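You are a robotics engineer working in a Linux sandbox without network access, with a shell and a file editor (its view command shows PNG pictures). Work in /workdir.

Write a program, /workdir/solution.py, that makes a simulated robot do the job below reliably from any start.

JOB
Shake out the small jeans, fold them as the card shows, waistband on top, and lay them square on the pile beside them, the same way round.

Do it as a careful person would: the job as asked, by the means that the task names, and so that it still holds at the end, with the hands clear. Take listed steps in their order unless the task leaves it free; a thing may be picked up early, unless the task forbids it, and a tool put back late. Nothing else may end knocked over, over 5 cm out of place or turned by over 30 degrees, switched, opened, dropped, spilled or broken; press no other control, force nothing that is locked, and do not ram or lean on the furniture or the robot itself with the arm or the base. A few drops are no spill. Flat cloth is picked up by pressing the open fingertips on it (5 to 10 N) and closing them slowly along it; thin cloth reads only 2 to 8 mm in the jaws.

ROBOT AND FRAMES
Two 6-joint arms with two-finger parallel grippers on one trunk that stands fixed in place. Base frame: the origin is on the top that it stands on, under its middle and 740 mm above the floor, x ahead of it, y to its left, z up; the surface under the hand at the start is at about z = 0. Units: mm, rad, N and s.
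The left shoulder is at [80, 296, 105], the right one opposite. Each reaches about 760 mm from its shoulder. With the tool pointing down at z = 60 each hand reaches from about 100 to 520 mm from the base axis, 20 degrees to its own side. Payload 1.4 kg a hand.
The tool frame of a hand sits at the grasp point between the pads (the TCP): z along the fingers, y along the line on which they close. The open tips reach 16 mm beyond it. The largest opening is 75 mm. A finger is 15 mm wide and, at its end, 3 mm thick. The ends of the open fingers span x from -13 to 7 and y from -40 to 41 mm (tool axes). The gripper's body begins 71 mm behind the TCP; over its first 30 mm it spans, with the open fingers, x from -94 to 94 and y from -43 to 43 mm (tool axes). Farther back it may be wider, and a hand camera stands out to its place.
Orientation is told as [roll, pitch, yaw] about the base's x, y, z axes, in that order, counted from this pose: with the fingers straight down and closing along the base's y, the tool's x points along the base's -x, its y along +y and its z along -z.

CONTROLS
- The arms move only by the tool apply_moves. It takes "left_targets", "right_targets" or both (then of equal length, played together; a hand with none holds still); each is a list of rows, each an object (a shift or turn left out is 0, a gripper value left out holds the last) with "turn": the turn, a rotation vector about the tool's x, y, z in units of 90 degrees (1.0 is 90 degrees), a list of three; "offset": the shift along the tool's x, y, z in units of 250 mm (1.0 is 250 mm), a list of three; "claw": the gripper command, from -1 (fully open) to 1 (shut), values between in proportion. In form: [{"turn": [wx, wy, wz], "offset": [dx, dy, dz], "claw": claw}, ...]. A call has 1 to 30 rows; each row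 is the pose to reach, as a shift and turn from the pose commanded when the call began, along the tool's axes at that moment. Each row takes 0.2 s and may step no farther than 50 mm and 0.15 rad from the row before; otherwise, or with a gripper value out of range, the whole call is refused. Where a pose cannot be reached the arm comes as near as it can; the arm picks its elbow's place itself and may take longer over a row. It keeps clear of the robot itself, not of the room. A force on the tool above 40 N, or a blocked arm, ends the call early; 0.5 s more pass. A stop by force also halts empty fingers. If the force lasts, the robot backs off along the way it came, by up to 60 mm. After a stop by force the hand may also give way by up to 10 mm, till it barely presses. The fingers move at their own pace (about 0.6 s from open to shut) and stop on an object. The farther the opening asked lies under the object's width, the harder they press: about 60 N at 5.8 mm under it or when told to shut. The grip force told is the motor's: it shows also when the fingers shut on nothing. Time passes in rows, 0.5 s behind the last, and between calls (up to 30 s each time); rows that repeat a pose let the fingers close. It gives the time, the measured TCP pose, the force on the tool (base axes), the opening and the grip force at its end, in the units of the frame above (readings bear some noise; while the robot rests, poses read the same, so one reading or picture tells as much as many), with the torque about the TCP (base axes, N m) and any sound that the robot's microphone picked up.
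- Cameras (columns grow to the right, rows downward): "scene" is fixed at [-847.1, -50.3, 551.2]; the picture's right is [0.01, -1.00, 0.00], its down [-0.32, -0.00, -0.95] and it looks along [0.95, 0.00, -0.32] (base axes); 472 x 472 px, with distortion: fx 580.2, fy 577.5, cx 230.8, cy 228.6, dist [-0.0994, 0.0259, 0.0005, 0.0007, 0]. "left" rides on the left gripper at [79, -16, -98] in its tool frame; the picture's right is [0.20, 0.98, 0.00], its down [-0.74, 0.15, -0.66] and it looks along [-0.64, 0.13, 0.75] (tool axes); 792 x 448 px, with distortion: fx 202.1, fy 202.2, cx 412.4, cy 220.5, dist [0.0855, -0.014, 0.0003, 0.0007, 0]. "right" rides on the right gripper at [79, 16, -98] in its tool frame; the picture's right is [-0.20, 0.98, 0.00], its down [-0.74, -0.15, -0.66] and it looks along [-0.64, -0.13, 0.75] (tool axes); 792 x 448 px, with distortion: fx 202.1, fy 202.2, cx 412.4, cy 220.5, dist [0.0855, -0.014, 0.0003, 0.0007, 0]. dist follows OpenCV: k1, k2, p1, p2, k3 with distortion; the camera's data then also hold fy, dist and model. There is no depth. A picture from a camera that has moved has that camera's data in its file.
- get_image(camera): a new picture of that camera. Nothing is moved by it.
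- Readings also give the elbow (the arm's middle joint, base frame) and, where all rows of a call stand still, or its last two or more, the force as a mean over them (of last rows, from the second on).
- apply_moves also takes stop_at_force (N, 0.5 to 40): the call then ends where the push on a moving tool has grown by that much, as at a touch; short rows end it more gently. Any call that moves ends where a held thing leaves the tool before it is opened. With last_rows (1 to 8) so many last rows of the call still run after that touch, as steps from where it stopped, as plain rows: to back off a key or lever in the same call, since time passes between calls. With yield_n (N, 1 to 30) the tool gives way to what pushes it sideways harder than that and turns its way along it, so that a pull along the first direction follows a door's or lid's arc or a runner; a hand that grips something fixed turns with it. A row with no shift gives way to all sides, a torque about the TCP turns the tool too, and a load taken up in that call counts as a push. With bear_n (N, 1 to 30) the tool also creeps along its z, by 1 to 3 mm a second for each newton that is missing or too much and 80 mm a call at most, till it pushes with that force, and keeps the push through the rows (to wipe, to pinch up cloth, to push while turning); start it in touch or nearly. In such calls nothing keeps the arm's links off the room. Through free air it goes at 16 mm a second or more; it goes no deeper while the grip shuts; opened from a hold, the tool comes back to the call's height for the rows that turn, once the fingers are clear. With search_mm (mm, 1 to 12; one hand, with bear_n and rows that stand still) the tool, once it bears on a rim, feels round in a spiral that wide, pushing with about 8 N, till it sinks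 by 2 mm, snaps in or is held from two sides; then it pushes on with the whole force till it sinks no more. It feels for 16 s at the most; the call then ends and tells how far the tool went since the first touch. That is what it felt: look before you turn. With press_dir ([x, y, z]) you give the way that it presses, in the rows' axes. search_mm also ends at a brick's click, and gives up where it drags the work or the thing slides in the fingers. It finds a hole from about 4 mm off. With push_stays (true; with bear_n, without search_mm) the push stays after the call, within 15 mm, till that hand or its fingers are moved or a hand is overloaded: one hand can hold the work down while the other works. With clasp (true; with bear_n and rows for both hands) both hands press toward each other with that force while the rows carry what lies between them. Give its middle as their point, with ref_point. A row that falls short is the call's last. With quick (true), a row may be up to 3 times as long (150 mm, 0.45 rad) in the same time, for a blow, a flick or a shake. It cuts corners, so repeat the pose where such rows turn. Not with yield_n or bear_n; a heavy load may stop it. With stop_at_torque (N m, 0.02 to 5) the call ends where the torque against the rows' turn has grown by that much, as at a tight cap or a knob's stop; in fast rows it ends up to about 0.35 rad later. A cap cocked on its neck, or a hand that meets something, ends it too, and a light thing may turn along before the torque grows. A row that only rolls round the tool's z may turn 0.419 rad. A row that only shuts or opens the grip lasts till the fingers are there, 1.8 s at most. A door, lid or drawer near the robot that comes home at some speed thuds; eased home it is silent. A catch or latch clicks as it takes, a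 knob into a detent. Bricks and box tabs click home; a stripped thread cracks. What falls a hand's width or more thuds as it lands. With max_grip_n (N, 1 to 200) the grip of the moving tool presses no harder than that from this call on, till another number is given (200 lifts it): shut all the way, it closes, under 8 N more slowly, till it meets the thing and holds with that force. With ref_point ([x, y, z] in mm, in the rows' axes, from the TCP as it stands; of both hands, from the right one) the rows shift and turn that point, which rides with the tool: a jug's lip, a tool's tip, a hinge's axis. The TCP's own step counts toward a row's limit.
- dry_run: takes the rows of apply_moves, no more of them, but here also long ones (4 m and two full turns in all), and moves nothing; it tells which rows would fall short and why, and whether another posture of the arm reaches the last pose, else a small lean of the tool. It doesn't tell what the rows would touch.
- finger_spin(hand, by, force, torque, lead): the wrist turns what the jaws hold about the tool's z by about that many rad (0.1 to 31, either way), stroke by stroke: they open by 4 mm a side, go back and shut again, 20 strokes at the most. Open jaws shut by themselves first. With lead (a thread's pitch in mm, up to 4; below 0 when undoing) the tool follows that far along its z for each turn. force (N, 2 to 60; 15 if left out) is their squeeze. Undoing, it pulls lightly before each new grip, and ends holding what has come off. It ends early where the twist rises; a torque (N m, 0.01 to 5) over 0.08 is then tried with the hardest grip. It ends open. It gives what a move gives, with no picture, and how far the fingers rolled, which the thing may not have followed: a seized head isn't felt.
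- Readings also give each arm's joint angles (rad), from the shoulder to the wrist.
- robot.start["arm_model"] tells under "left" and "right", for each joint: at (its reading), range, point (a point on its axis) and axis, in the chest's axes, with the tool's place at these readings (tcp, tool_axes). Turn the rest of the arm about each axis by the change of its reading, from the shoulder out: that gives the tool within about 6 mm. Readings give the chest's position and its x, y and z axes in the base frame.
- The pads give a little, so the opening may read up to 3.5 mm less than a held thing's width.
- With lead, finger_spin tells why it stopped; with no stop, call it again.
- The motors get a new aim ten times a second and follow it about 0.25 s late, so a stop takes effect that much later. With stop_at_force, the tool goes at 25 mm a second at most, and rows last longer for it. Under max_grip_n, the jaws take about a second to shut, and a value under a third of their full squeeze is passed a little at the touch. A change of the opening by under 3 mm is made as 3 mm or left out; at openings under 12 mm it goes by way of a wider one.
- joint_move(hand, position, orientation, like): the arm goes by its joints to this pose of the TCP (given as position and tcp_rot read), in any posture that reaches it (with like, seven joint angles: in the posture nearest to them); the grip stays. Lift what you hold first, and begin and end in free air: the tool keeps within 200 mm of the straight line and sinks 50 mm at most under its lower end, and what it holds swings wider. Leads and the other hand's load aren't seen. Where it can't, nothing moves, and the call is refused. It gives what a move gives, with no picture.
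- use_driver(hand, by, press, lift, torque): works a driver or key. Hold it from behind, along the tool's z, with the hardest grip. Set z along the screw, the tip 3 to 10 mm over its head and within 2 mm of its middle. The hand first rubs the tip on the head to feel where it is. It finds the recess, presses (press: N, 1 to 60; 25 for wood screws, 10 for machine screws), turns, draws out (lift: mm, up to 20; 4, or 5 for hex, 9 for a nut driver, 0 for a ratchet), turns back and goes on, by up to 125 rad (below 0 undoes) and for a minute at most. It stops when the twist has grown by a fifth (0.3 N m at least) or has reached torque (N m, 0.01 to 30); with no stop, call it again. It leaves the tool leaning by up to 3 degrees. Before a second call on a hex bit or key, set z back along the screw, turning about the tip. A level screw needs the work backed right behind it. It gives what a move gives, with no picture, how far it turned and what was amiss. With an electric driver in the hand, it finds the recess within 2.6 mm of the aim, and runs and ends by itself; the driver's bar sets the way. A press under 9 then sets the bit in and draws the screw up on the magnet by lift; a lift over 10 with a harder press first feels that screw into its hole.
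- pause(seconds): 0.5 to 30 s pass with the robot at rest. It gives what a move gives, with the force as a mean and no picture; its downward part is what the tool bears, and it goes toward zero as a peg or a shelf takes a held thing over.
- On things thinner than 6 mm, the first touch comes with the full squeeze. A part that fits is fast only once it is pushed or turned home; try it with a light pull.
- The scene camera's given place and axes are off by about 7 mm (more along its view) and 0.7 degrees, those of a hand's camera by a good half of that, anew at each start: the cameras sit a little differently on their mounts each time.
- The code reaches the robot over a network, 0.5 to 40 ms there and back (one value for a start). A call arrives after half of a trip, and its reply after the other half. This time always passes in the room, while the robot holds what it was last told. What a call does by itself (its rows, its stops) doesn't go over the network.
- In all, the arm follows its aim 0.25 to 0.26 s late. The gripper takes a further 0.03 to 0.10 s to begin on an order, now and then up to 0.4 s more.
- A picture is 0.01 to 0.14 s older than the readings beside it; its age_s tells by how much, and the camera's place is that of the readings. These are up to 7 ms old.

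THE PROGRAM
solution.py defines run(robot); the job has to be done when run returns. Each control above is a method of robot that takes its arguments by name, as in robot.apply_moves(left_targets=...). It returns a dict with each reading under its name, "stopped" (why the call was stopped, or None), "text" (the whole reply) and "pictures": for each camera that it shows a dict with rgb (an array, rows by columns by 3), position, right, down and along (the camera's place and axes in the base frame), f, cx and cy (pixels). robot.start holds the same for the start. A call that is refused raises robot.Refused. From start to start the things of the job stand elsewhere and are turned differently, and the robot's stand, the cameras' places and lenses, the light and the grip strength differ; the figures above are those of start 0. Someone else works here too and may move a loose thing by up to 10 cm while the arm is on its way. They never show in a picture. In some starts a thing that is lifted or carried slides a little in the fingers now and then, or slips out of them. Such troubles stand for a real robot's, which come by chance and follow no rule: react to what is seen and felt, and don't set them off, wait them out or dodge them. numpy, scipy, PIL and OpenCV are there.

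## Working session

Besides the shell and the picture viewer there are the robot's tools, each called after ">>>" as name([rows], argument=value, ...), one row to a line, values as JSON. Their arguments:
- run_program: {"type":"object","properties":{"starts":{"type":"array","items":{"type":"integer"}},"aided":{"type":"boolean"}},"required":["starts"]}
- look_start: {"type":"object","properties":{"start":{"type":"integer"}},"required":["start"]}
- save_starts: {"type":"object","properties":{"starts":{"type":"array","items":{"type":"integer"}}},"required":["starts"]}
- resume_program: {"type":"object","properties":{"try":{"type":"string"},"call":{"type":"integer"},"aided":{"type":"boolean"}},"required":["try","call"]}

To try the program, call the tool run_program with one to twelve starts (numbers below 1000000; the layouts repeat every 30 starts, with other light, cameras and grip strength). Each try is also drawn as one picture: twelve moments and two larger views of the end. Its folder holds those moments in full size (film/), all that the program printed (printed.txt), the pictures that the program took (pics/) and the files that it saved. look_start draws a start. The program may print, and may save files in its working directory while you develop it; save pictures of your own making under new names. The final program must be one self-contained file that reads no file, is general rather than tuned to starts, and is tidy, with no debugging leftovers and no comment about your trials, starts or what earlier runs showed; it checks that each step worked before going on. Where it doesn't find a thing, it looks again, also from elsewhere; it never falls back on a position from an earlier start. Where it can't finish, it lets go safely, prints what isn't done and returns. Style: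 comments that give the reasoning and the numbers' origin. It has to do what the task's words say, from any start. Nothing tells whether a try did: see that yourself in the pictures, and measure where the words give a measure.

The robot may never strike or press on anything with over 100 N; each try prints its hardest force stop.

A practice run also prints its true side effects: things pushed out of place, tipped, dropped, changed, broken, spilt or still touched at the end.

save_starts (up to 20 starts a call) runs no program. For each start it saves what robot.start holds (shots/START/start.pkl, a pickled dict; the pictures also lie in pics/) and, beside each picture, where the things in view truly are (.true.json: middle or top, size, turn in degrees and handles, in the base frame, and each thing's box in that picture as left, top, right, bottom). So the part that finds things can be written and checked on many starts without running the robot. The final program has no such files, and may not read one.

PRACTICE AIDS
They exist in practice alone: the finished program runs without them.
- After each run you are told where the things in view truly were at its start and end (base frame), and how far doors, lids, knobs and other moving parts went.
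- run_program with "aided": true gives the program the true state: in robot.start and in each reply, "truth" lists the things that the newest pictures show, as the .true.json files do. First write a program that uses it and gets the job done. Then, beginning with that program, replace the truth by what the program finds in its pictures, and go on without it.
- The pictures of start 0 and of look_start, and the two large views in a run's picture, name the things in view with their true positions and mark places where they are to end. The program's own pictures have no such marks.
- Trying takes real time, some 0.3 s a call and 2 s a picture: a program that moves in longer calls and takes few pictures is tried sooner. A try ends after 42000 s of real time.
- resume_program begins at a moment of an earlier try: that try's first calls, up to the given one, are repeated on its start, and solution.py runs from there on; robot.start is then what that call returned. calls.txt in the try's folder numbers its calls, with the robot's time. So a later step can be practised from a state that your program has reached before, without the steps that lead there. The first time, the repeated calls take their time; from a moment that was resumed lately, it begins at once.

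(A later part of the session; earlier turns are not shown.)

>>> run_program(starts=[8,42,78,112,144,175,190,210,248,282,318,352], aided=true)

```text
start 8: the program ran to its end; ended at 69 s after 26 calls; force stops 0; side effects: none; picture: runs/012_start8/film.png
truly, at the start (base frame, mm): small jeans middle [217.0, -124.0, 19.0], its own corners (two of the hem, then the upper outer ends) [[230.0, -415.0, 10.0], [313.0, -148.0, 5.0], [301.0, -153.0, 8.0], [206.0, -82.0, 2.0]], the middle of its top edge [288.0, -58.0, 3.0], 39% lying open; folded small jeans middle [529.0, -516.0, 64.0], turned -45.0 degrees; folded small jeans middle [520.0, -519.0, 39.0], turned -44.0 degrees; jeans folding card middle [588.0, -82.0, 133.0], turned -44.0 degrees; folded small jeans middle [531.0, -516.0, 13.0], turned -46.0 degrees
truly, at the end (base frame, mm): small jeans middle [173.0, -127.0, 15.0], its own corners (two of the hem, then the upper outer ends) [[228.0, -415.0, 10.0], [25.0, -154.0, 10.0], [309.0, -155.0, 11.0], [214.0, -82.0, 2.0]], the middle of its top edge [299.0, -59.0, 3.0], 48% lying open; jeans folding card middle [588.0, -82.0, 133.0], turned -44.0 degrees
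crash

start 42: the program ran to its end; ended at 151 s after 62 calls; force stops 0; side effects: none; picture: runs/012_start42/film.png
truly, at the start (base frame, mm): small jeans middle [217.0, -128.0, 19.0], its own corners (two of the hem, then the upper outer ends) [[225.0, -419.0, 10.0], [312.0, -153.0, 5.0], [301.0, -158.0, 8.0], [207.0, -86.0, 2.0]], the middle of its top edge [290.0, -63.0, 3.0], 39% lying open; folded small jeans middle [529.0, -516.0, 64.0], turned -45.0 degrees; folded small jeans middle [520.0, -519.0, 39.0], turned -44.0 degrees; folded small jeans middle [531.0, -516.0, 13.0], turned -46.0 degrees; jeans folding card middle [578.0, -46.0, 133.0], turned -45.0 degrees
truly, at the end (base frame, mm): small jeans middle [535.0, -509.0, 101.0], its own corners (two of the hem, then the upper outer ends) [[445.0, -549.0, 82.0], [502.0, -468.0, 82.0], [580.0, -476.0, 79.0], [540.0, -558.0, 99.0]], the middle of its top edge [567.0, -498.0, 88.0], 24% lying open; folded small jeans middle [529.0, -516.0, 64.0], turned -45.0 degrees; folded small jeans middle [520.0, -519.0, 39.0], turned -44.0 degrees; folded small jeans middle [531.0, -516.0, 13.0], turned -46.0 degrees

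start 78: the program ran to its end; ended at 188 s after 79 calls; force stops 0; side effects: none; picture: runs/012_start78/film.png
truly, at the start (base frame, mm): small jeans middle [207.0, -163.0, 19.0], its own corners (two of the hem, then the upper outer ends) [[234.0, -453.0, 10.0], [304.0, -182.0, 5.0], [293.0, -188.0, 8.0], [194.0, -122.0, 2.0]], the middle of its top edge [275.0, -94.0, 3.0], 39% lying open; folded small jeans middle [494.0, -481.0, 64.0], turned -45.0 degrees; folded small jeans middle [484.0, -484.0, 39.0], turned -44.0 degrees; folded small jeans middle [495.0, -481.0, 13.0], turned -46.0 degrees; jeans folding card middle [532.0, -3.0, 133.0], turned -45.0 degrees
truly, at the end (base frame, mm): small jeans middle [488.0, -512.0, 99.0], its own corners (two of the hem, then the upper outer ends) [[386.0, -523.0, 82.0], [429.0, -451.0, 79.0], [492.0, -390.0, 99.0], [380.0, -479.0, 78.0]], the middle of its top edge [426.0, -474.0, 85.0], 24% lying open; folded small jeans middle [494.0, -481.0, 64.0], turned -45.0 degrees; folded small jeans middle [484.0, -484.0, 39.0], turned -44.0 degrees; folded small jeans middle [495.0, -481.0, 13.0], turned -46.0 degrees

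start 112: the program ran to its end; ended at 153 s after 63 calls; force stops 0; side effects: none; picture: runs/012_start112/film.png
truly, at the start (base frame, mm): small jeans middle [228.0, -111.0, 19.0], its own corners (two of the hem, then the upper outer ends) [[234.0, -402.0, 10.0], [323.0, -138.0, 5.0], [312.0, -142.0, 8.0], [219.0, -70.0, 2.0]], the middle of its top edge [301.0, -47.0, 3.0], 39% lying open; folded small jeans middle [494.0, -481.0, 64.0], turned -45.0 degrees; folded small jeans middle [484.0, -484.0, 39.0], turned -44.0 degrees; jeans folding card middle [532.0, -91.0, 133.0], turned -49.0 degrees; folded small jeans middle [495.0, -481.0, 13.0], turned -46.0 degrees
truly, at the end (base frame, mm): small jeans middle [433.0, -474.0, 79.0], its own corners (two of the hem, then the upper outer ends) [[319.0, -494.0, 2.0], [316.0, -362.0, 2.0], [596.0, -485.0, 103.0], [407.0, -549.0, 131.0]], the middle of its top edge [495.0, -526.0, 130.0], 32% lying open; folded small jeans middle [494.0, -481.0, 64.0], turned -45.0 degrees; folded small jeans middle [484.0, -484.0, 39.0], turned -44.0 degrees; folded small jeans middle [495.0, -481.0, 13.0], turned -46.0 degrees

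start 144: the program ran to its end; ended at 83 s after 33 calls; force stops 0; side effects: none; picture: runs/012_start144/film.png
truly, at the start (base frame, mm): small jeans middle [217.0, -162.0, 19.0], its own corners (two of the hem, then the upper outer ends) [[269.0, -448.0, 10.0], [316.0, -172.0, 5.0], [305.0, -179.0, 8.0], [201.0, -122.0, 2.0]], the middle of its top edge [279.0, -87.0, 3.0], 39% lying open; folded small jeans middle [494.0, -481.0, 64.0], turned -45.0 degrees; jeans folding card middle [530.0, -110.0, 133.0], turned -50.0 degrees; folded small jeans middle [484.0, -484.0, 39.0], turned -44.0 degrees; folded small jeans middle [495.0, -481.0, 13.0], turned -46.0 degrees
truly, at the end (base frame, mm): small jeans middle [196.0, -99.0, 16.0], its own corners (two of the hem, then the upper outer ends) [[173.0, -172.0, 7.0], [138.0, -56.0, 1.0], [275.0, -345.0, 15.0], [255.0, -198.0, 7.0]], the middle of its top edge [323.0, -244.0, 11.0], 37% lying open; folded small jeans middle [494.0, -481.0, 64.0], turned -45.0 degrees; folded small jeans middle [484.0, -484.0, 39.0], turned -44.0 degrees; folded small jeans middle [495.0, -481.0, 13.0], turned -46.0 degrees; jeans folding card middle [530.0, -110.0, 133.0], turned -50.0 degrees
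crash

start 175: the program ran to its end; ended at 183 s after 76 calls; force stops 0; side effects: none; picture: runs/012_start175/film.png
truly, at the start (base frame, mm): small jeans middle [253.0, -143.0, 19.0], its own corners (two of the hem, then the upper outer ends) [[298.0, -430.0, 10.0], [351.0, -156.0, 5.0], [341.0, -162.0, 8.0], [239.0, -102.0, 2.0]], the middle of its top edge [317.0, -69.0, 3.0], 39% lying open; folded small jeans middle [494.0, -481.0, 64.0], turned -45.0 degrees; folded small jeans middle [484.0, -484.0, 39.0], turned -44.0 degrees; folded small jeans middle [495.0, -481.0, 13.0], turned -46.0 degrees; jeans folding card middle [540.0, -47.0, 133.0], turned -50.0 degrees
truly, at the end (base frame, mm): small jeans middle [476.0, -514.0, 72.0], its own corners (two of the hem, then the upper outer ends) [[333.0, -433.0, 3.0], [376.0, -569.0, 7.0], [528.0, -351.0, 89.0], [378.0, -494.0, 98.0]], the middle of its top edge [433.0, -424.0, 89.0], 39% lying open; folded small jeans middle [494.0, -481.0, 64.0], turned -45.0 degrees; folded small jeans middle [484.0, -484.0, 39.0], turned -44.0 degrees; folded small jeans middle [495.0, -481.0, 13.0], turned -46.0 degrees

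start 190: the program ran to its end; ended at 184 s after 79 calls; force stops 0; side effects: none; picture: runs/012_start190/film.png
truly, at the start (base frame, mm): small jeans middle [197.0, -152.0, 19.0], its own corners (two of the hem, then the upper outer ends) [[236.0, -440.0, 10.0], [295.0, -167.0, 5.0], [284.0, -173.0, 8.0], [183.0, -111.0, 2.0]], the middle of its top edge [263.0, -80.0, 3.0], 39% lying open; folded small jeans middle [494.0, -481.0, 64.0], turned -45.0 degrees; folded small jeans middle [484.0, -484.0, 39.0], turned -44.0 degrees; folded small jeans middle [495.0, -481.0, 13.0], turned -46.0 degrees; jeans folding card middle [477.0, 41.0, 133.0], turned -43.0 degrees
truly, at the end (base frame, mm): small jeans middle [465.0, -481.0, 93.0], its own corners (two of the hem, then the upper outer ends) [[386.0, -401.0, 4.0], [477.0, -561.0, 79.0], [514.0, -383.0, 115.0], [357.0, -529.0, 100.0]], the middle of its top edge [425.0, -450.0, 124.0], 25% lying open; folded small jeans middle [494.0, -481.0, 64.0], turned -45.0 degrees; folded small jeans middle [484.0, -484.0, 39.0], turned -44.0 degrees; folded small jeans middle [495.0, -481.0, 13.0], turned -46.0 degrees

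start 210: the program ran to its end; ended at 178 s after 79 calls; force stops 0; side effects: none; picture: runs/012_start210/film.png
truly, at the start (base frame, mm): small jeans middle [211.0, -97.0, 19.0], its own corners (two of the hem, then the upper outer ends) [[241.0, -387.0, 9.0], [308.0, -116.0, 5.0], [297.0, -121.0, 8.0], [198.0, -57.0, 2.0]], the middle of its top edge [279.0, -27.0, 3.0], 39% lying open; folded small jeans middle [459.0, -445.0, 64.0], turned -45.0 degrees; folded small jeans middle [449.0, -448.0, 39.0], turned -44.0 degrees; folded small jeans middle [460.0, -445.0, 13.0], turned -46.0 degrees; jeans folding card middle [509.0, -61.0, 133.0], turned -51.0 degrees
truly, at the end (base frame, mm): small jeans middle [409.0, -422.0, 75.0], its own corners (two of the hem, then the upper outer ends) [[422.0, -319.0, 9.0], [338.0, -328.0, 2.0], [499.0, -305.0, 82.0], [367.0, -469.0, 120.0]], the middle of its top edge [426.0, -384.0, 114.0], 30% lying open; folded small jeans middle [459.0, -445.0, 64.0], turned -45.0 degrees; folded small jeans middle [449.0, -448.0, 39.0], turned -44.0 degrees; folded small jeans middle [460.0, -445.0, 13.0], turned -46.0 degrees

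start 248: the program ran to its end; ended at 176 s after 76 calls; force stops 0; side effects: none; picture: runs/012_start248/film.png
truly, at the start (base frame, mm): small jeans middle [217.0, -124.0, 19.0], its own corners (two of the hem, then the upper outer ends) [[230.0, -415.0, 10.0], [313.0, -148.0, 5.0], [301.0, -153.0, 8.0], [206.0, -82.0, 2.0]], the middle of its top edge [288.0, -58.0, 3.0], 39% lying open; folded small jeans middle [529.0, -516.0, 64.0], turned -45.0 degrees; folded small jeans middle [520.0, -519.0, 39.0], turned -44.0 degrees; jeans folding card middle [588.0, -82.0, 133.0], turned -44.0 degrees; folded small jeans middle [531.0, -516.0, 13.0], turned -46.0 degrees
truly, at the end (base frame, mm): small jeans middle [478.0, -501.0, 76.0], its own corners (two of the hem, then the upper outer ends) [[457.0, -398.0, 7.0], [351.0, -324.0, 9.0], [569.0, -397.0, 91.0], [427.0, -560.0, 116.0]], the middle of its top edge [499.0, -467.0, 114.0], 35% lying open; folded small jeans middle [529.0, -516.0, 64.0], turned -45.0 degrees; folded small jeans middle [520.0, -519.0, 39.0], turned -44.0 degrees; folded small jeans middle [531.0, -516.0, 13.0], turned -46.0 degrees

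start 282: the program ran to its end; ended at 170 s after 69 calls; force stops 0; side effects: none; picture: runs/012_start282/film.png
truly, at the start (base frame, mm): small jeans middle [217.0, -128.0, 19.0], its own corners (two of the hem, then the upper outer ends) [[225.0, -419.0, 10.0], [312.0, -153.0, 5.0], [301.0, -158.0, 8.0], [207.0, -86.0, 2.0]], the middle of its top edge [290.0, -63.0, 3.0], 39% lying open; folded small jeans middle [529.0, -516.0, 64.0], turned -45.0 degrees; folded small jeans middle [520.0, -519.0, 39.0], turned -44.0 degrees; folded small jeans middle [531.0, -516.0, 13.0], turned -46.0 degrees; jeans folding card middle [578.0, -46.0, 133.0], turned -45.0 degrees
truly, at the end (base frame, mm): small jeans middle [491.0, -491.0, 80.0], its own corners (two of the hem, then the upper outer ends) [[343.0, -461.0, 4.0], [481.0, -410.0, 2.0], [542.0, -401.0, 114.0], [408.0, -565.0, 90.0]], the middle of its top edge [476.0, -482.0, 123.0], 28% lying open; folded small jeans middle [529.0, -516.0, 64.0], turned -45.0 degrees; folded small jeans middle [520.0, -519.0, 39.0], turned -44.0 degrees; folded small jeans middle [531.0, -516.0, 13.0], turned -46.0 degrees

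start 318: the program ran to its end; ended at 187 s after 80 calls; force stops 0; side effects: none; picture: runs/012_start318/film.png
truly, at the start (base frame, mm): small jeans middle [207.0, -163.0, 19.0], its own corners (two of the hem, then the upper outer ends) [[234.0, -453.0, 10.0], [304.0, -182.0, 5.0], [293.0, -188.0, 8.0], [194.0, -122.0, 2.0]], the middle of its top edge [275.0, -94.0, 3.0], 39% lying open; folded small jeans middle [494.0, -481.0, 64.0], turned -45.0 degrees; folded small jeans middle [484.0, -484.0, 39.0], turned -44.0 degrees; folded small jeans middle [495.0, -481.0, 13.0], turned -46.0 degrees; jeans folding card middle [532.0, -3.0, 133.0], turned -45.0 degrees
truly, at the end (base frame, mm): small jeans middle [438.0, -461.0, 70.0], its own corners (two of the hem, then the upper outer ends) [[398.0, -439.0, 2.0], [360.0, -304.0, 4.0], [542.0, -383.0, 131.0], [381.0, -506.0, 103.0]], the middle of its top edge [441.0, -442.0, 106.0], 34% lying open; folded small jeans middle [494.0, -481.0, 64.0], turned -45.0 degrees; folded small jeans middle [484.0, -484.0, 39.0], turned -44.0 degrees; folded small jeans middle [495.0, -481.0, 13.0], turned -46.0 degrees

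start 352: the program ran to its end; ended at 187 s after 74 calls; force stops 0; side effects: none; picture: runs/012_start352/film.png
truly, at the start (base frame, mm): small jeans middle [228.0, -111.0, 19.0], its own corners (two of the hem, then the upper outer ends) [[234.0, -402.0, 10.0], [323.0, -138.0, 5.0], [312.0, -142.0, 8.0], [219.0, -70.0, 2.0]], the middle of its top edge [301.0, -47.0, 3.0], 39% lying open; folded small jeans middle [494.0, -481.0, 64.0], turned -45.0 degrees; folded small jeans middle [484.0, -484.0, 39.0], turned -44.0 degrees; jeans folding card middle [532.0, -91.0, 133.0], turned -49.0 degrees; folded small jeans middle [495.0, -481.0, 13.0], turned -46.0 degrees
truly, at the end (base frame, mm): small jeans middle [470.0, -495.0, 95.0], its own corners (two of the hem, then the upper outer ends) [[304.0, -459.0, 3.0], [489.0, -488.0, 79.0], [452.0, -403.0, 97.0], [385.0, -548.0, 127.0]], the middle of its top edge [371.0, -486.0, 113.0], 26% lying open; folded small jeans middle [494.0, -481.0, 64.0], turned -45.0 degrees; folded small jeans middle [484.0, -484.0, 39.0], turned -44.0 degrees; folded small jeans middle [495.0, -481.0, 13.0], turned -46.0 degrees
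```

```bash
cd /workdir; B=-60,520,-480,140 S=.42 K=1 python3 dev/grid.py 012 4,5,6,7,8,9,10 8 42 78 112 144 175; cp tmp/a.png tmp/b.png; B=-60,520,-480,140 S=.42 K=1 python3 dev/grid.py 012 4,5,6,7,8,9,10 190 210 248 282 318 352; for s in 8 42 78 112 144 175 190 210 248 282 318 352; do echo $s $(grep -h "HELD\|BAND" runs/012_start$s/log.txt | cut -c1-10 | tr '\n' ' '); done; grep -h calib runs/012*/log.txt; tail -5 runs/012_start{8,144}/log.txt | cut -c1-250
```

```text
8 HELD 7.9 e HELD 0.0 e BAND 119.2 HELD 8.6 e
42 HELD 6.0 e HELD 0.0 e BAND 120.2 HELD 0.0 e BAND 119.8 HELD 7.5 e HELD 5.2 e HELD 8.0 e
78 HELD 6.1 e HELD 3.5 e BAND 143.1 HELD 3.4 e BAND 85.84 HELD 0.0 e HELD 7.0 e HELD 8.2 e
112 HELD 7.9 e HELD 2.3 e BAND 211.5 HELD 2.6 e HELD 5.3 e HELD 7.3 e
144 HELD 6.1 e HELD 2.7 e BAND 147.8 HELD 8.4 e
175 HELD 6.6 e HELD 8.7 e BAND 146.1 HELD 3.2 e BAND 123.0 HELD 0.0 e HELD 3.2 e HELD 6.8 e
190 HELD 6.8 e HELD 2.2 e BAND 148.0 HELD 8.4 e BAND 148.0 HELD 0.0 e HELD 6.8 e HELD 9.7 e
210 HELD 8.7 e HELD 2.2 e BAND 176.7 HELD 7.8 e BAND 169.8 HELD 0.0 e HELD 6.9 e HELD 3.4 e
248 HELD 6.7 e HELD 2.2 e BAND 142.2 HELD 8.3 e BAND 131.1 HELD 0.0 e HELD 6.5 e HELD 3.2 e
282 HELD 7.0 e HELD 2.2 e BAND 130.4 HELD 0.0 e BAND 130.4 HELD 0.0 e HELD 7.4 e HELD 5.0 e
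318 HELD 8.5 e HELD 2.0 e BAND 192.6 HELD 2.9 e BAND 207.8 HELD 2.9 e HELD 5.1 e HELD 3.6 e
352 HELD 6.4 e HELD 1.6 e BAND 181.1 HELD 4.8 e BAND 178.9 HELD 0.0 e HELD 3.6 e HELD 8.8 e
calibration 197 2.04 [ 0.   0.1 -0.1 -1.3 -3.3  3.3] [ -5.9 -12.2   2.2] [ 4.   0.2 -2.9  0.2  0.1  0. ]
calibration 176 2.72 [-0.   0.5  0.1 -2.  -1.5  0.9] [-7.9 -5.2  4.7] [ 2.5  4.3 -2.8  0.1  0.2 -0.2]
calibration 167 1.27 [-0.   0.  -0.1 -1.3  0.   0.4] [-6.  -0.3  0.1] [-3.4 -0.  -0.7  0.2 -0.4 -0. ]
calibration 260 1.56 [-0.   0.1 -0.   2.  -1.2  3.4] [ 8.1 -6.1  0.1] [ 3.   1.  -2.1  0.2 -0.5  0. ]
calibration 154 1.73 [-0.   0.2 -0.1 -2.5 -1.6  1.8] [-10.8  -6.2   0.2] [-1.5  1.7  1.7 -0.5  0.1 -0.1]
calibration 240 1.38 [ 0.   0.2  0.1  2.   1.5 -1.1] [ 8.3  5.1 -4.1] [-0.2  1.8  1.5  0.  -0.4 -0.1]
calibration 239 1.67 [ 0.   0.1  0.  -0.1  0.8 -1.7] [-0.5  3.5 -0. ] [-0.1  1.3 -1.1  0.3 -0.9 -0.1]
calibration 254 1.43 [-0.   0.2  0.2  4.2 -1.6  0.5] [18.2 -5.  -3.8] [ 3.5 -0.   0.9  0.1 -0.1  0. ]
calibration 186 2.46 [ 0.   0.2  0.  -1.5 -3.5  3.5] [ -6.3 -12.8   3.6] [ 2.6  1.  -1.3  0.3 -0.2  0. ]
calibration 246 1.36 [ 0.   0.2 -0.1 -0.2  0.7 -1.4] [-1.4  3.1 -1.3] [-3.8  0.6  3.   0.  -0.6 -0.1]
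calibration 237 2.07 [ 0.   0.3 -0.3  4.6 -1.8 -0.5] [18.1 -4.8 -8.5] [-1.7 -1.8 -1.3 -0.1 -0.3  0.1]
calibration 241 1.71 [-0.   0.2 -0.2  2.3  1.5 -0.6] [ 8.7  4.9 -1.7] [ 1.6  3.9 -5.1  0.4 -0.3 -0.2]tail: option used in invalid context -- 5
```

View /workdir/tmp/b.png

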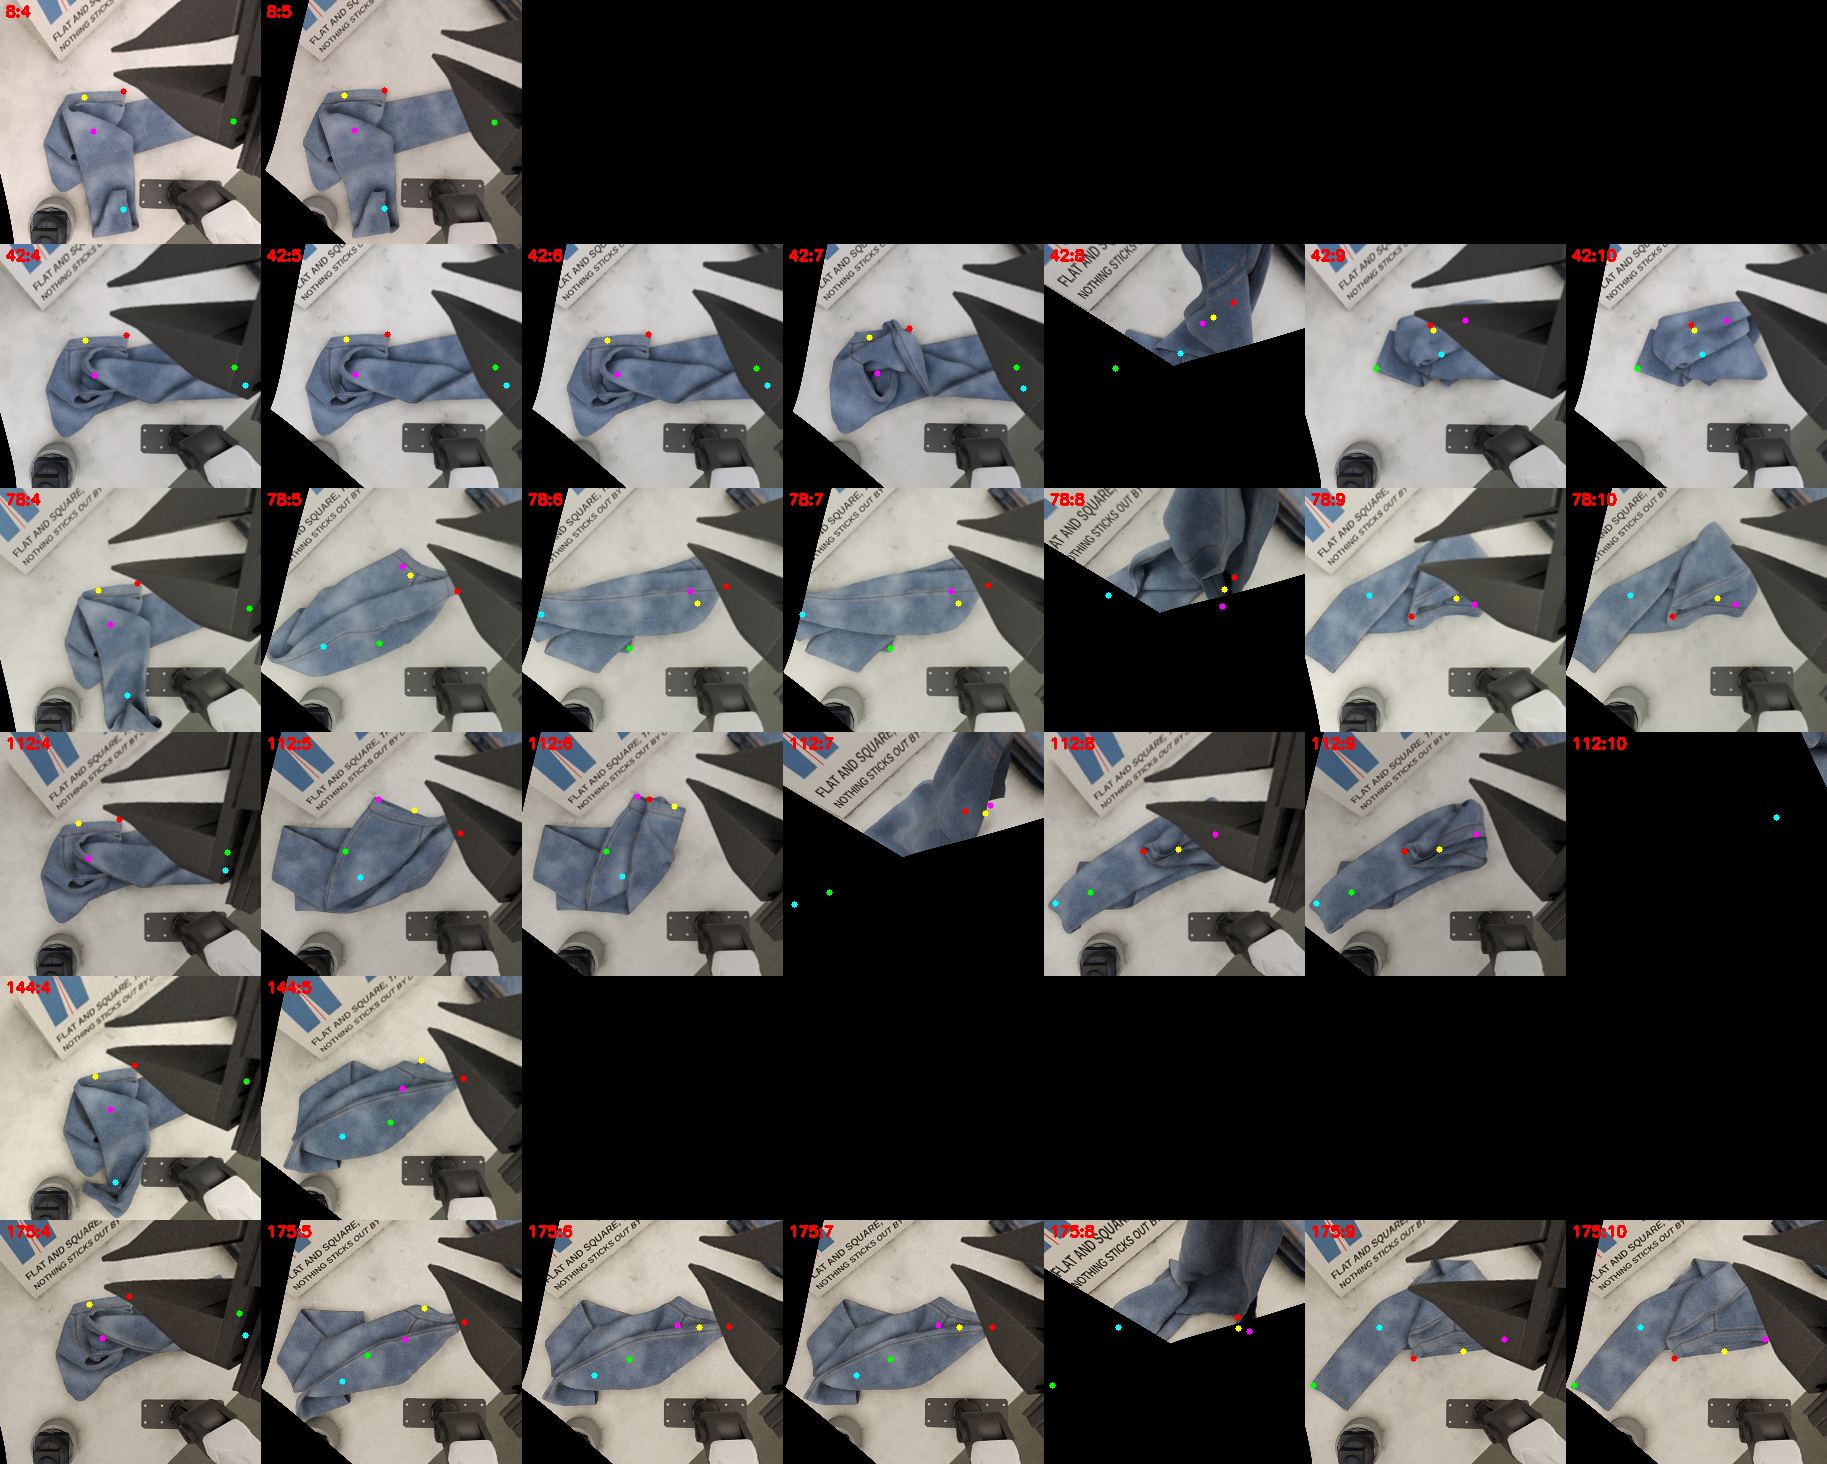

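View /workdir/tmp/a.png

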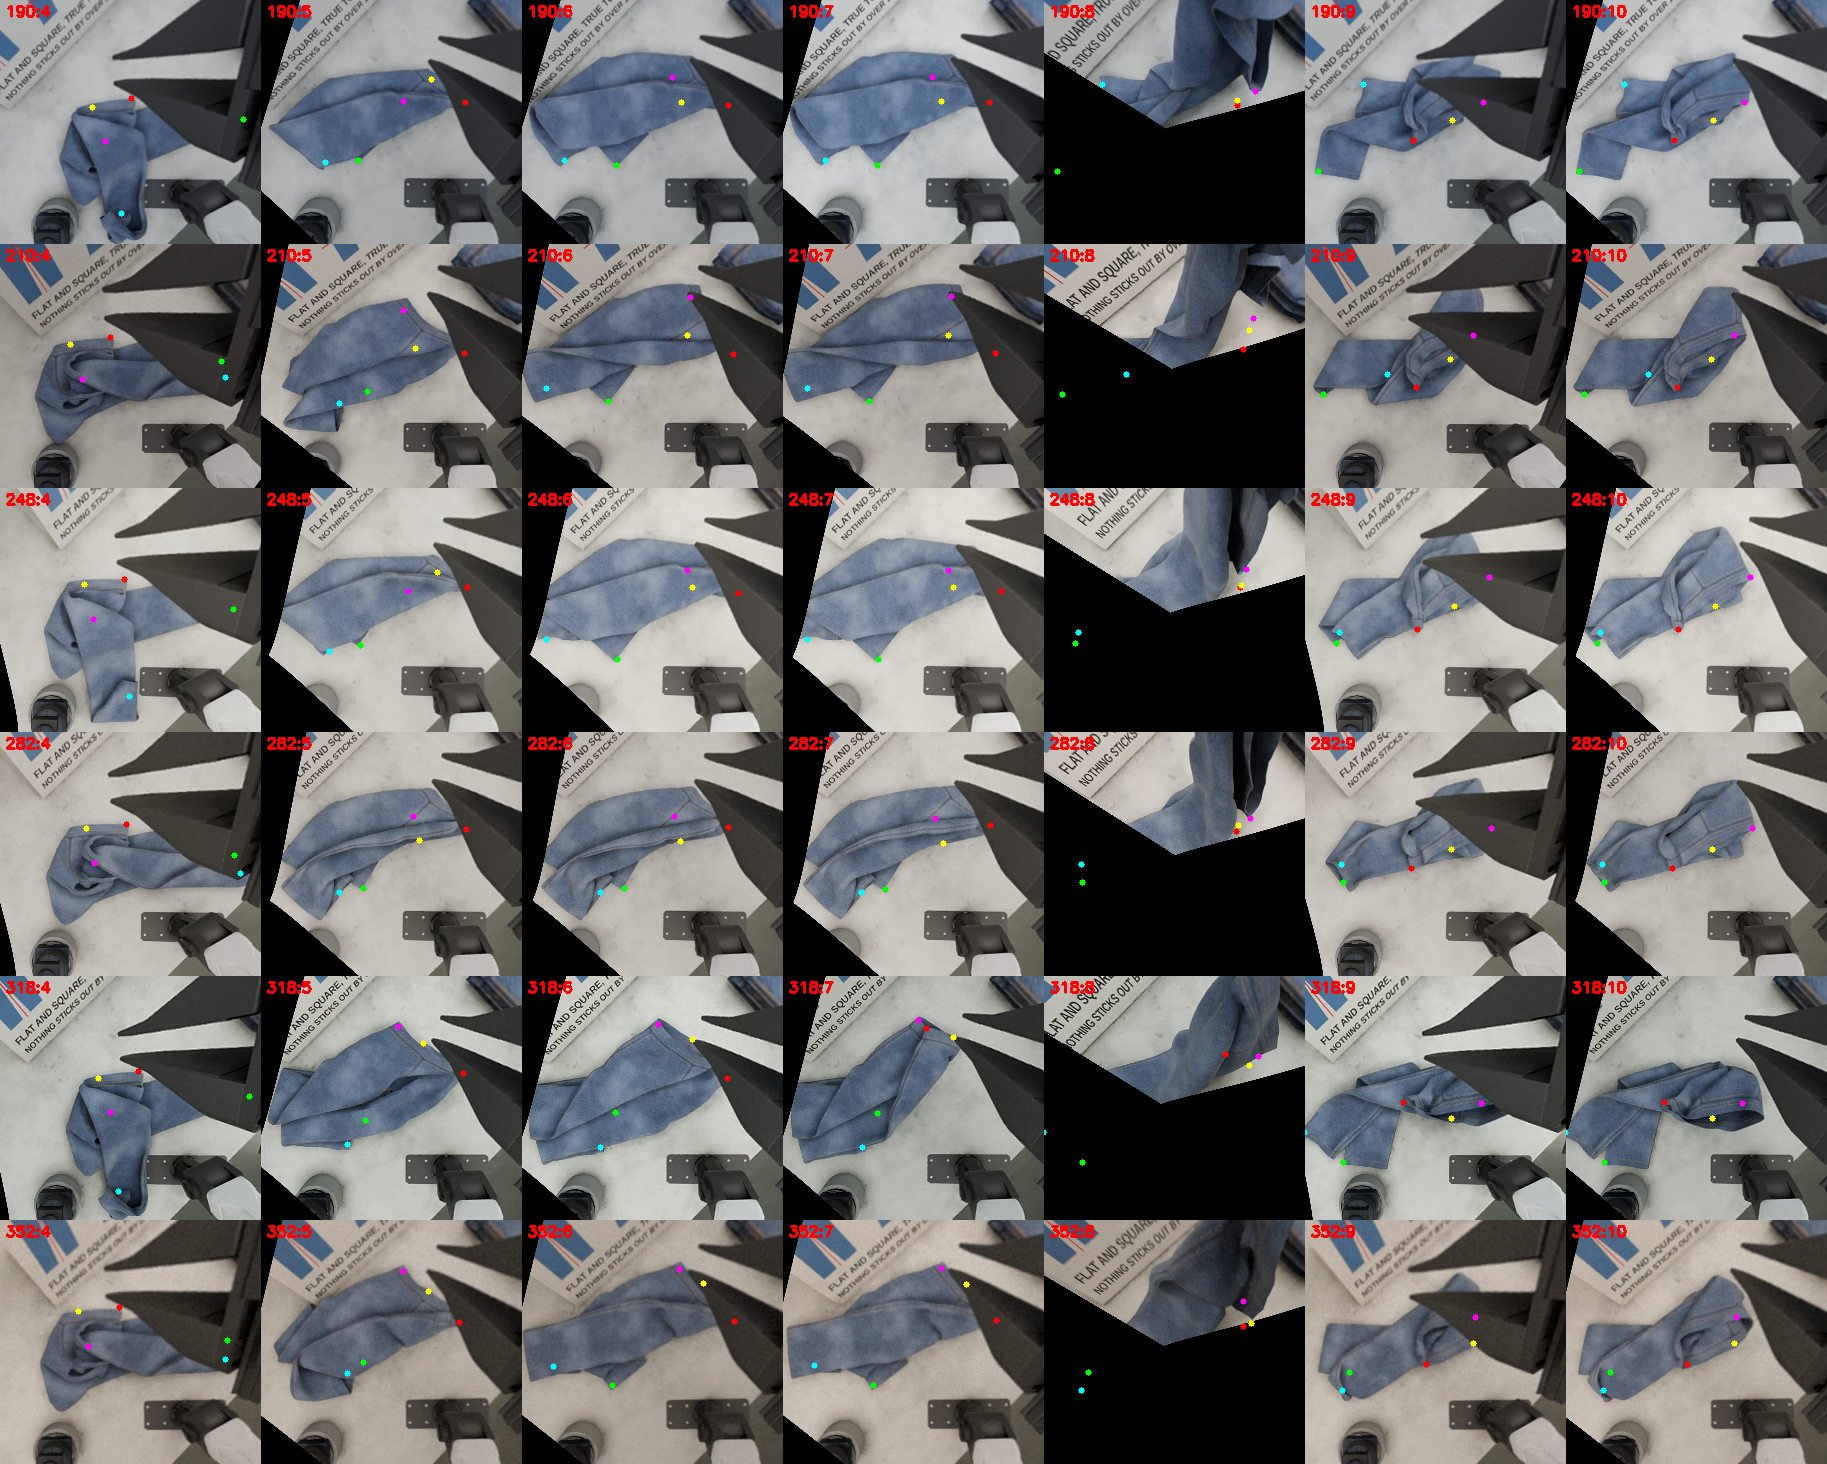

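```bash
cd /workdir; cut -c1-190 runs/012_start112/log.txt | sed -n '10,200p'; for s in 8 144; do tail -n 3 runs/012_start$s/log.txt | cut -c1-250; done
```

```text
calibration 197 2.04 [ 0.   0.1 -0.1 -1.3 -3.3  3.3] [ -5.9 -12.2   2.2] [ 4.   0.2 -2.9  0.2  0.1  0. ]
 plan 2.7 tip err [0, 0, 0, 0, 1, 0, 0] x err [0, 0, 2, 16, 18, 1, 6] tilt [0, 0, 2, 34, 21, -7, -1]
10 move t 24.9 wall 40 | tip [333, -126, 31] F [0.3, 0.2, 0.4] w 74.9 
  hover err [0.1 1.4 2.7] dq [ 0.  -0.3 -0.2  0.2 -0.2  0.6]
11 move t 26.1 wall 60 | tip [332, -127, 6] F [-0.1, -0.9, 6.7] w 74.9 
  contact err [-1.   0.5 -0.5]
12 move t 27.8 wall 107 | tip [332, -122, 6] F [-0.8, 0.4, 5.4] w 7.9 
HELD 7.9 err [-0.   6.   0.2]
13 move t 32.5 wall 244 | tip [207, -410, 48] F [-0.5, 2.3, -0.7] w 7.3 
14 move t 34.4 wall 278 | tip [209, -413, 126] F [0.2, 0.4, -2.0] w 49.8 
15 move t 36.8 wall 280 | tip [250, -100, 321] F [-0.5, -0.4, -1.3] w 13.9 
16 pic right {'top_z': 74, 'own_corners': [[234, -402, 9], [190, -396, 3], [312, -144, 12], [219, -70, 2]], 'neck': [301, -48, 4]}
spread 0 55 0 hand 1.0
 plan 25.3 tip err [0, 0, 0, 1, 1, 0, 0, 0, 0, 0, 0] x err [1, 0, 1, 54, 22, 1, 9, 0, 0, 0, 4] tilt [1, 0, 2, -32, -99, -85, -20, -24, -24, -20, -14]
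17 move t 45.8 wall 291 | tip [321, -88, 28] F [-0.6, 0.4, 0.3] w 44.9 
  hover err [2.1 1.2 2.8] dq [ 0.   0.  -0.7  0.3  0.3  0.1]
18 move t 46.8 wall 292 | tip [318, -90, 23] F [-0.9, -0.9, -0.9] w 44.9 
  hover err [-1.  -1.1 -1.9] dq [-0.1  0.   0.4 -0.2 -0.1  0. ]
19 move t 47.9 wall 307 | tip [316, -89, 5] F [1.0, 0.8, 8.3] w 44.9 
  contact err [-2.  -0.2  2.4]
20 move t 49.6 wall 351 | tip [307, -95, 6] F [-1.1, 0.1, 8.7] w 2.3 
HELD 2.3 err [-11.1  -5.7   2.5]
21 move t 55.1 wall 462 | tip [200, -67, 660] F [1.1, 1.3, -0.1] w 2.3 
22 move t 58.0 wall 508 | tip [197, -66, 660] F [-1.2, -0.9, -3.9] w 2.3 
23 pic scene {'top_z': 663, 'own_corners': [[209, -50, 2], [152, -70, 47], [211, -76, 624], [267, -58, 507]], 'neck': [272, -82, 516]}
24 move t 62.4 wall 600 | tip [264, -222, 171] F [-0.2, 0.5, 0.3] w 2.0 
25 pic scene {'top_z': 173, 'own_corners': [[225, -57, 2], [160, -85, 1], [266, -241, 133], [326, -113, 26]], 'neck': [312, -184, 33]}
26 move t 64.2 wall 645 | tip [311, -326, 21] F [-2.9, 1.0, -0.1] w 2.0 
27 move t 66.1 wall 679 | tip [331, -354, 106] F [1.6, 0.2, 0.5] w 30.0 
28 move t 70.1 wall 682 | tip [324, -205, 320] F [-0.1, -0.3, -0.2] w 14.2 
29 pic right {'top_z': 59, 'own_corners': [[235, -60, 2], [174, -98, 1], [278, -334, 12], [360, -139, 15]], 'neck': [333, -225, 4]}
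BAND 211.53959440256097
 plan 1.4 tip err [0, 0, 0, 0, 0, 0, 0, 0] x err [0, 0, 0, 0, 0, 0, 1, 2] tilt [0, 0, -2, -3, -6, -9, -8, -3]
30 move t 75.0 wall 699 | tip [250, -325, 27] F [-0.1, 0.4, 1.0] w 45.2 
  hover err [0.8 1.  2.3] dq [ 0.3 -0.4 -0.3  0.3  0.1  0.5]
31 move t 76.2 wall 726 | tip [250, -325, 3] F [-1.0, -0.3, 5.7] w 44.9 
  contact err [1.  0.8 0.2]
32 move t 83.2 wall 894 | tip [251, -323, 3] F [0.4, 1.0, 8.1] w 2.6 
HELD 2.6 err [ 1.9  3.2 -0.1]
33 move t 86.0 wall 964 | tip [323, -143, 17] F [-0.7, -1.3, 0.1] w 2.6 
34 move t 87.9 wall 1015 | tip [335, -118, 104] F [0.9, 0.2, -0.2] w 24.8 
35 move t 90.9 wall 1031 | tip [324, -204, 323] F [0.2, 0.2, 0.8] w 13.5 
36 pic right {'top_z': 61, 'own_corners': [[235, -60, 2], [175, -99, 1], [359, -164, 37], [366, -134, 16]], 'neck': [343, -223, 4]}
 plan 37.5 tip err [0, 0, 0, 1, 1, 0, 0, 0, 0, 0, 0, 0] x err [0, 0, 1, 25, 7, 2, 10, 11, 1, 0, 0, 4] tilt [0, 0, 1, -68, -108, -92, 29, 19, 16, 25, 21, 15]
37 move t 100.5 wall 1055 | tip [349, -186, 30] F [-0.5, 0.9, 0.1] w 44.6 
  hover err [ 0.  -1.7  3.7] dq [-0.2 -1.   0.4 -0.1  0.1  0.3]
38 move t 101.6 wall 1088 | tip [348, -186, 7] F [-0.6, -1.8, 6.2] w 44.6 
  contact err [-0.8 -1.3  3.1]
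39 move t 103.4 wall 1143 | tip [347, -186, 8] F [-0.2, 0.4, 8.4] w 5.3 
HELD 5.3 err [-2.  -1.9  3.9]
40 move t 108.8 wall 1278 | tip [136, 73, 655] F [0.1, -0.4, -4.9] w 4.0 
41 move t 111.7 wall 1335 | tip [134, 73, 660] F [-0.9, -1.1, -3.6] w 4.0 
42 pic scene {'top_z': 660, 'own_corners': [[102, 34, 4], [136, 161, 66], [159, 78, 647], [140, -4, 513]], 'neck': [122, 20, 592]}
43 move t 117.5 wall 1456 | tip [317, -313, 235] F [0.4, 0.4, -0.4] w 4.0 
44 pic scene {'top_z': 251, 'own_corners': [[137, 29, 2], [110, 112, 3], [330, -295, 248], [345, -355, 81]], 'neck': [326, -341, 183]}
45 pic right {'top_z': 251, 'own_corners': [[137, 29, 2], [110, 112, 3], [330, -295, 248], [344, -355, 81]], 'neck': [326, -341, 183]}
46 move t 119.9 wall 1522 | tip [226, -121, 27] F [-1.1, -1.9, -0.1] w 4.0 
47 move t 121.9 wall 1570 | tip [212, -94, 115] F [1.2, 0.7, 0.9] w 30.0 
48 move t 125.6 wall 1580 | tip [249, -98, 321] F [0.3, 0.2, 1.2] w 13.9 
49 pic right {'top_z': 73, 'own_corners': [[137, 29, 2], [112, 113, 2], [235, -97, 11], [275, -269, 63]], 'neck': [240, -180, 69]}
50 move t 127.0 wall 1582 | tip [324, -205, 321] F [0.6, -0.1, 2.0] w 13.9 
51 pic right {'top_z': 73, 'own_corners': [[137, 29, 2], [112, 113, 2], [235, -97, 11], [275, -269, 63]], 'neck': [240, -180, 69]}
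fold at 357.58500291119736 [-82.69861345  68.35520342]
 plan 7.0 tip err [0, 0, 0, 0, 1, 0, 0, 0, 0, 0, 0, 0, 0] x err [0, 0, 0, 9, 25, 7, 0, 1, 0, 0, 1, 1, 6] tilt [0, 0, 0, 37, 70, 84, 81, 57, 47, 36, 29, 30, 32]
52 move t 135.5 wall 1613 | tip [288, -271, 32] F [0.1, 0.2, 1.3] w 74.9 
  hover err [-0.1 -1.3  4.8] dq [-0.6 -0.9 -0.4  0.9 -0.5 -0.3]
53 move t 136.7 wall 1646 | tip [290, -270, 14] F [-0.2, -1.4, 13.4] w 74.6 
  contact err [1.5 0.1 8.9]
54 move t 138.4 wall 1709 | tip [290, -264, 12] F [-1.5, 0.1, 16.5] w 7.3 
HELD 7.3 err [2.4 6.1 6.9]
55 move t 143.7 wall 1853 | tip [428, -547, 491] F [0.5, -1.9, 0.5] w 6.3 
56 pic scene {'top_z': 494, 'own_corners': [[338, -484, 2], [318, -362, 2], [497, -498, 337], [391, -564, 488]], 'neck': [459, -513, 443]}
57 move t 146.1 wall 1919 | tip [573, -398, 296] F [-2.5, 0.8, -3.9] w 6.3 
58 pic scene {'top_z': 312, 'own_corners': [[319, -494, 2], [316, -362, 2], [630, -333, 139], [546, -413, 311]], 'neck': [603, -358, 244]}
59 move t 148.7 wall 1999 | tip [424, -549, 112] F [0.3, 1.4, -0.3] w 6.3 
60 pic right {'top_z': 149, 'own_corners': [[319, -494, 2], [316, -362, 2], [587, -482, 125], [403, -549, 136]], 'neck': [477, -509, 128]}
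61 move t 150.7 wall 2054 | tip [398, -579, 197] F [0.0, -1.0, -0.2] w 45.2 
62 move t 152.9 wall 2066 | tip [535, -505, 357] F [2.7, -2.4, 1.4] w 14.2 
63 pic right {'top_z': 145, 'own_corners': [[319, -494, 2], [316, -362, 2], [596, -485, 103], [407, -549, 131]], 'neck': [495, -526, 130]}
    raise Trouble(fault)
<run_path>.Trouble: stopped in row 3 (right hand): the held thing left the tool; the commanded pose is now the measured one

    raise Trouble(fault)
<run_path>.Trouble: stopped in row 3 (right hand): the held thing left the tool; the commanded pose is now the measured one
```

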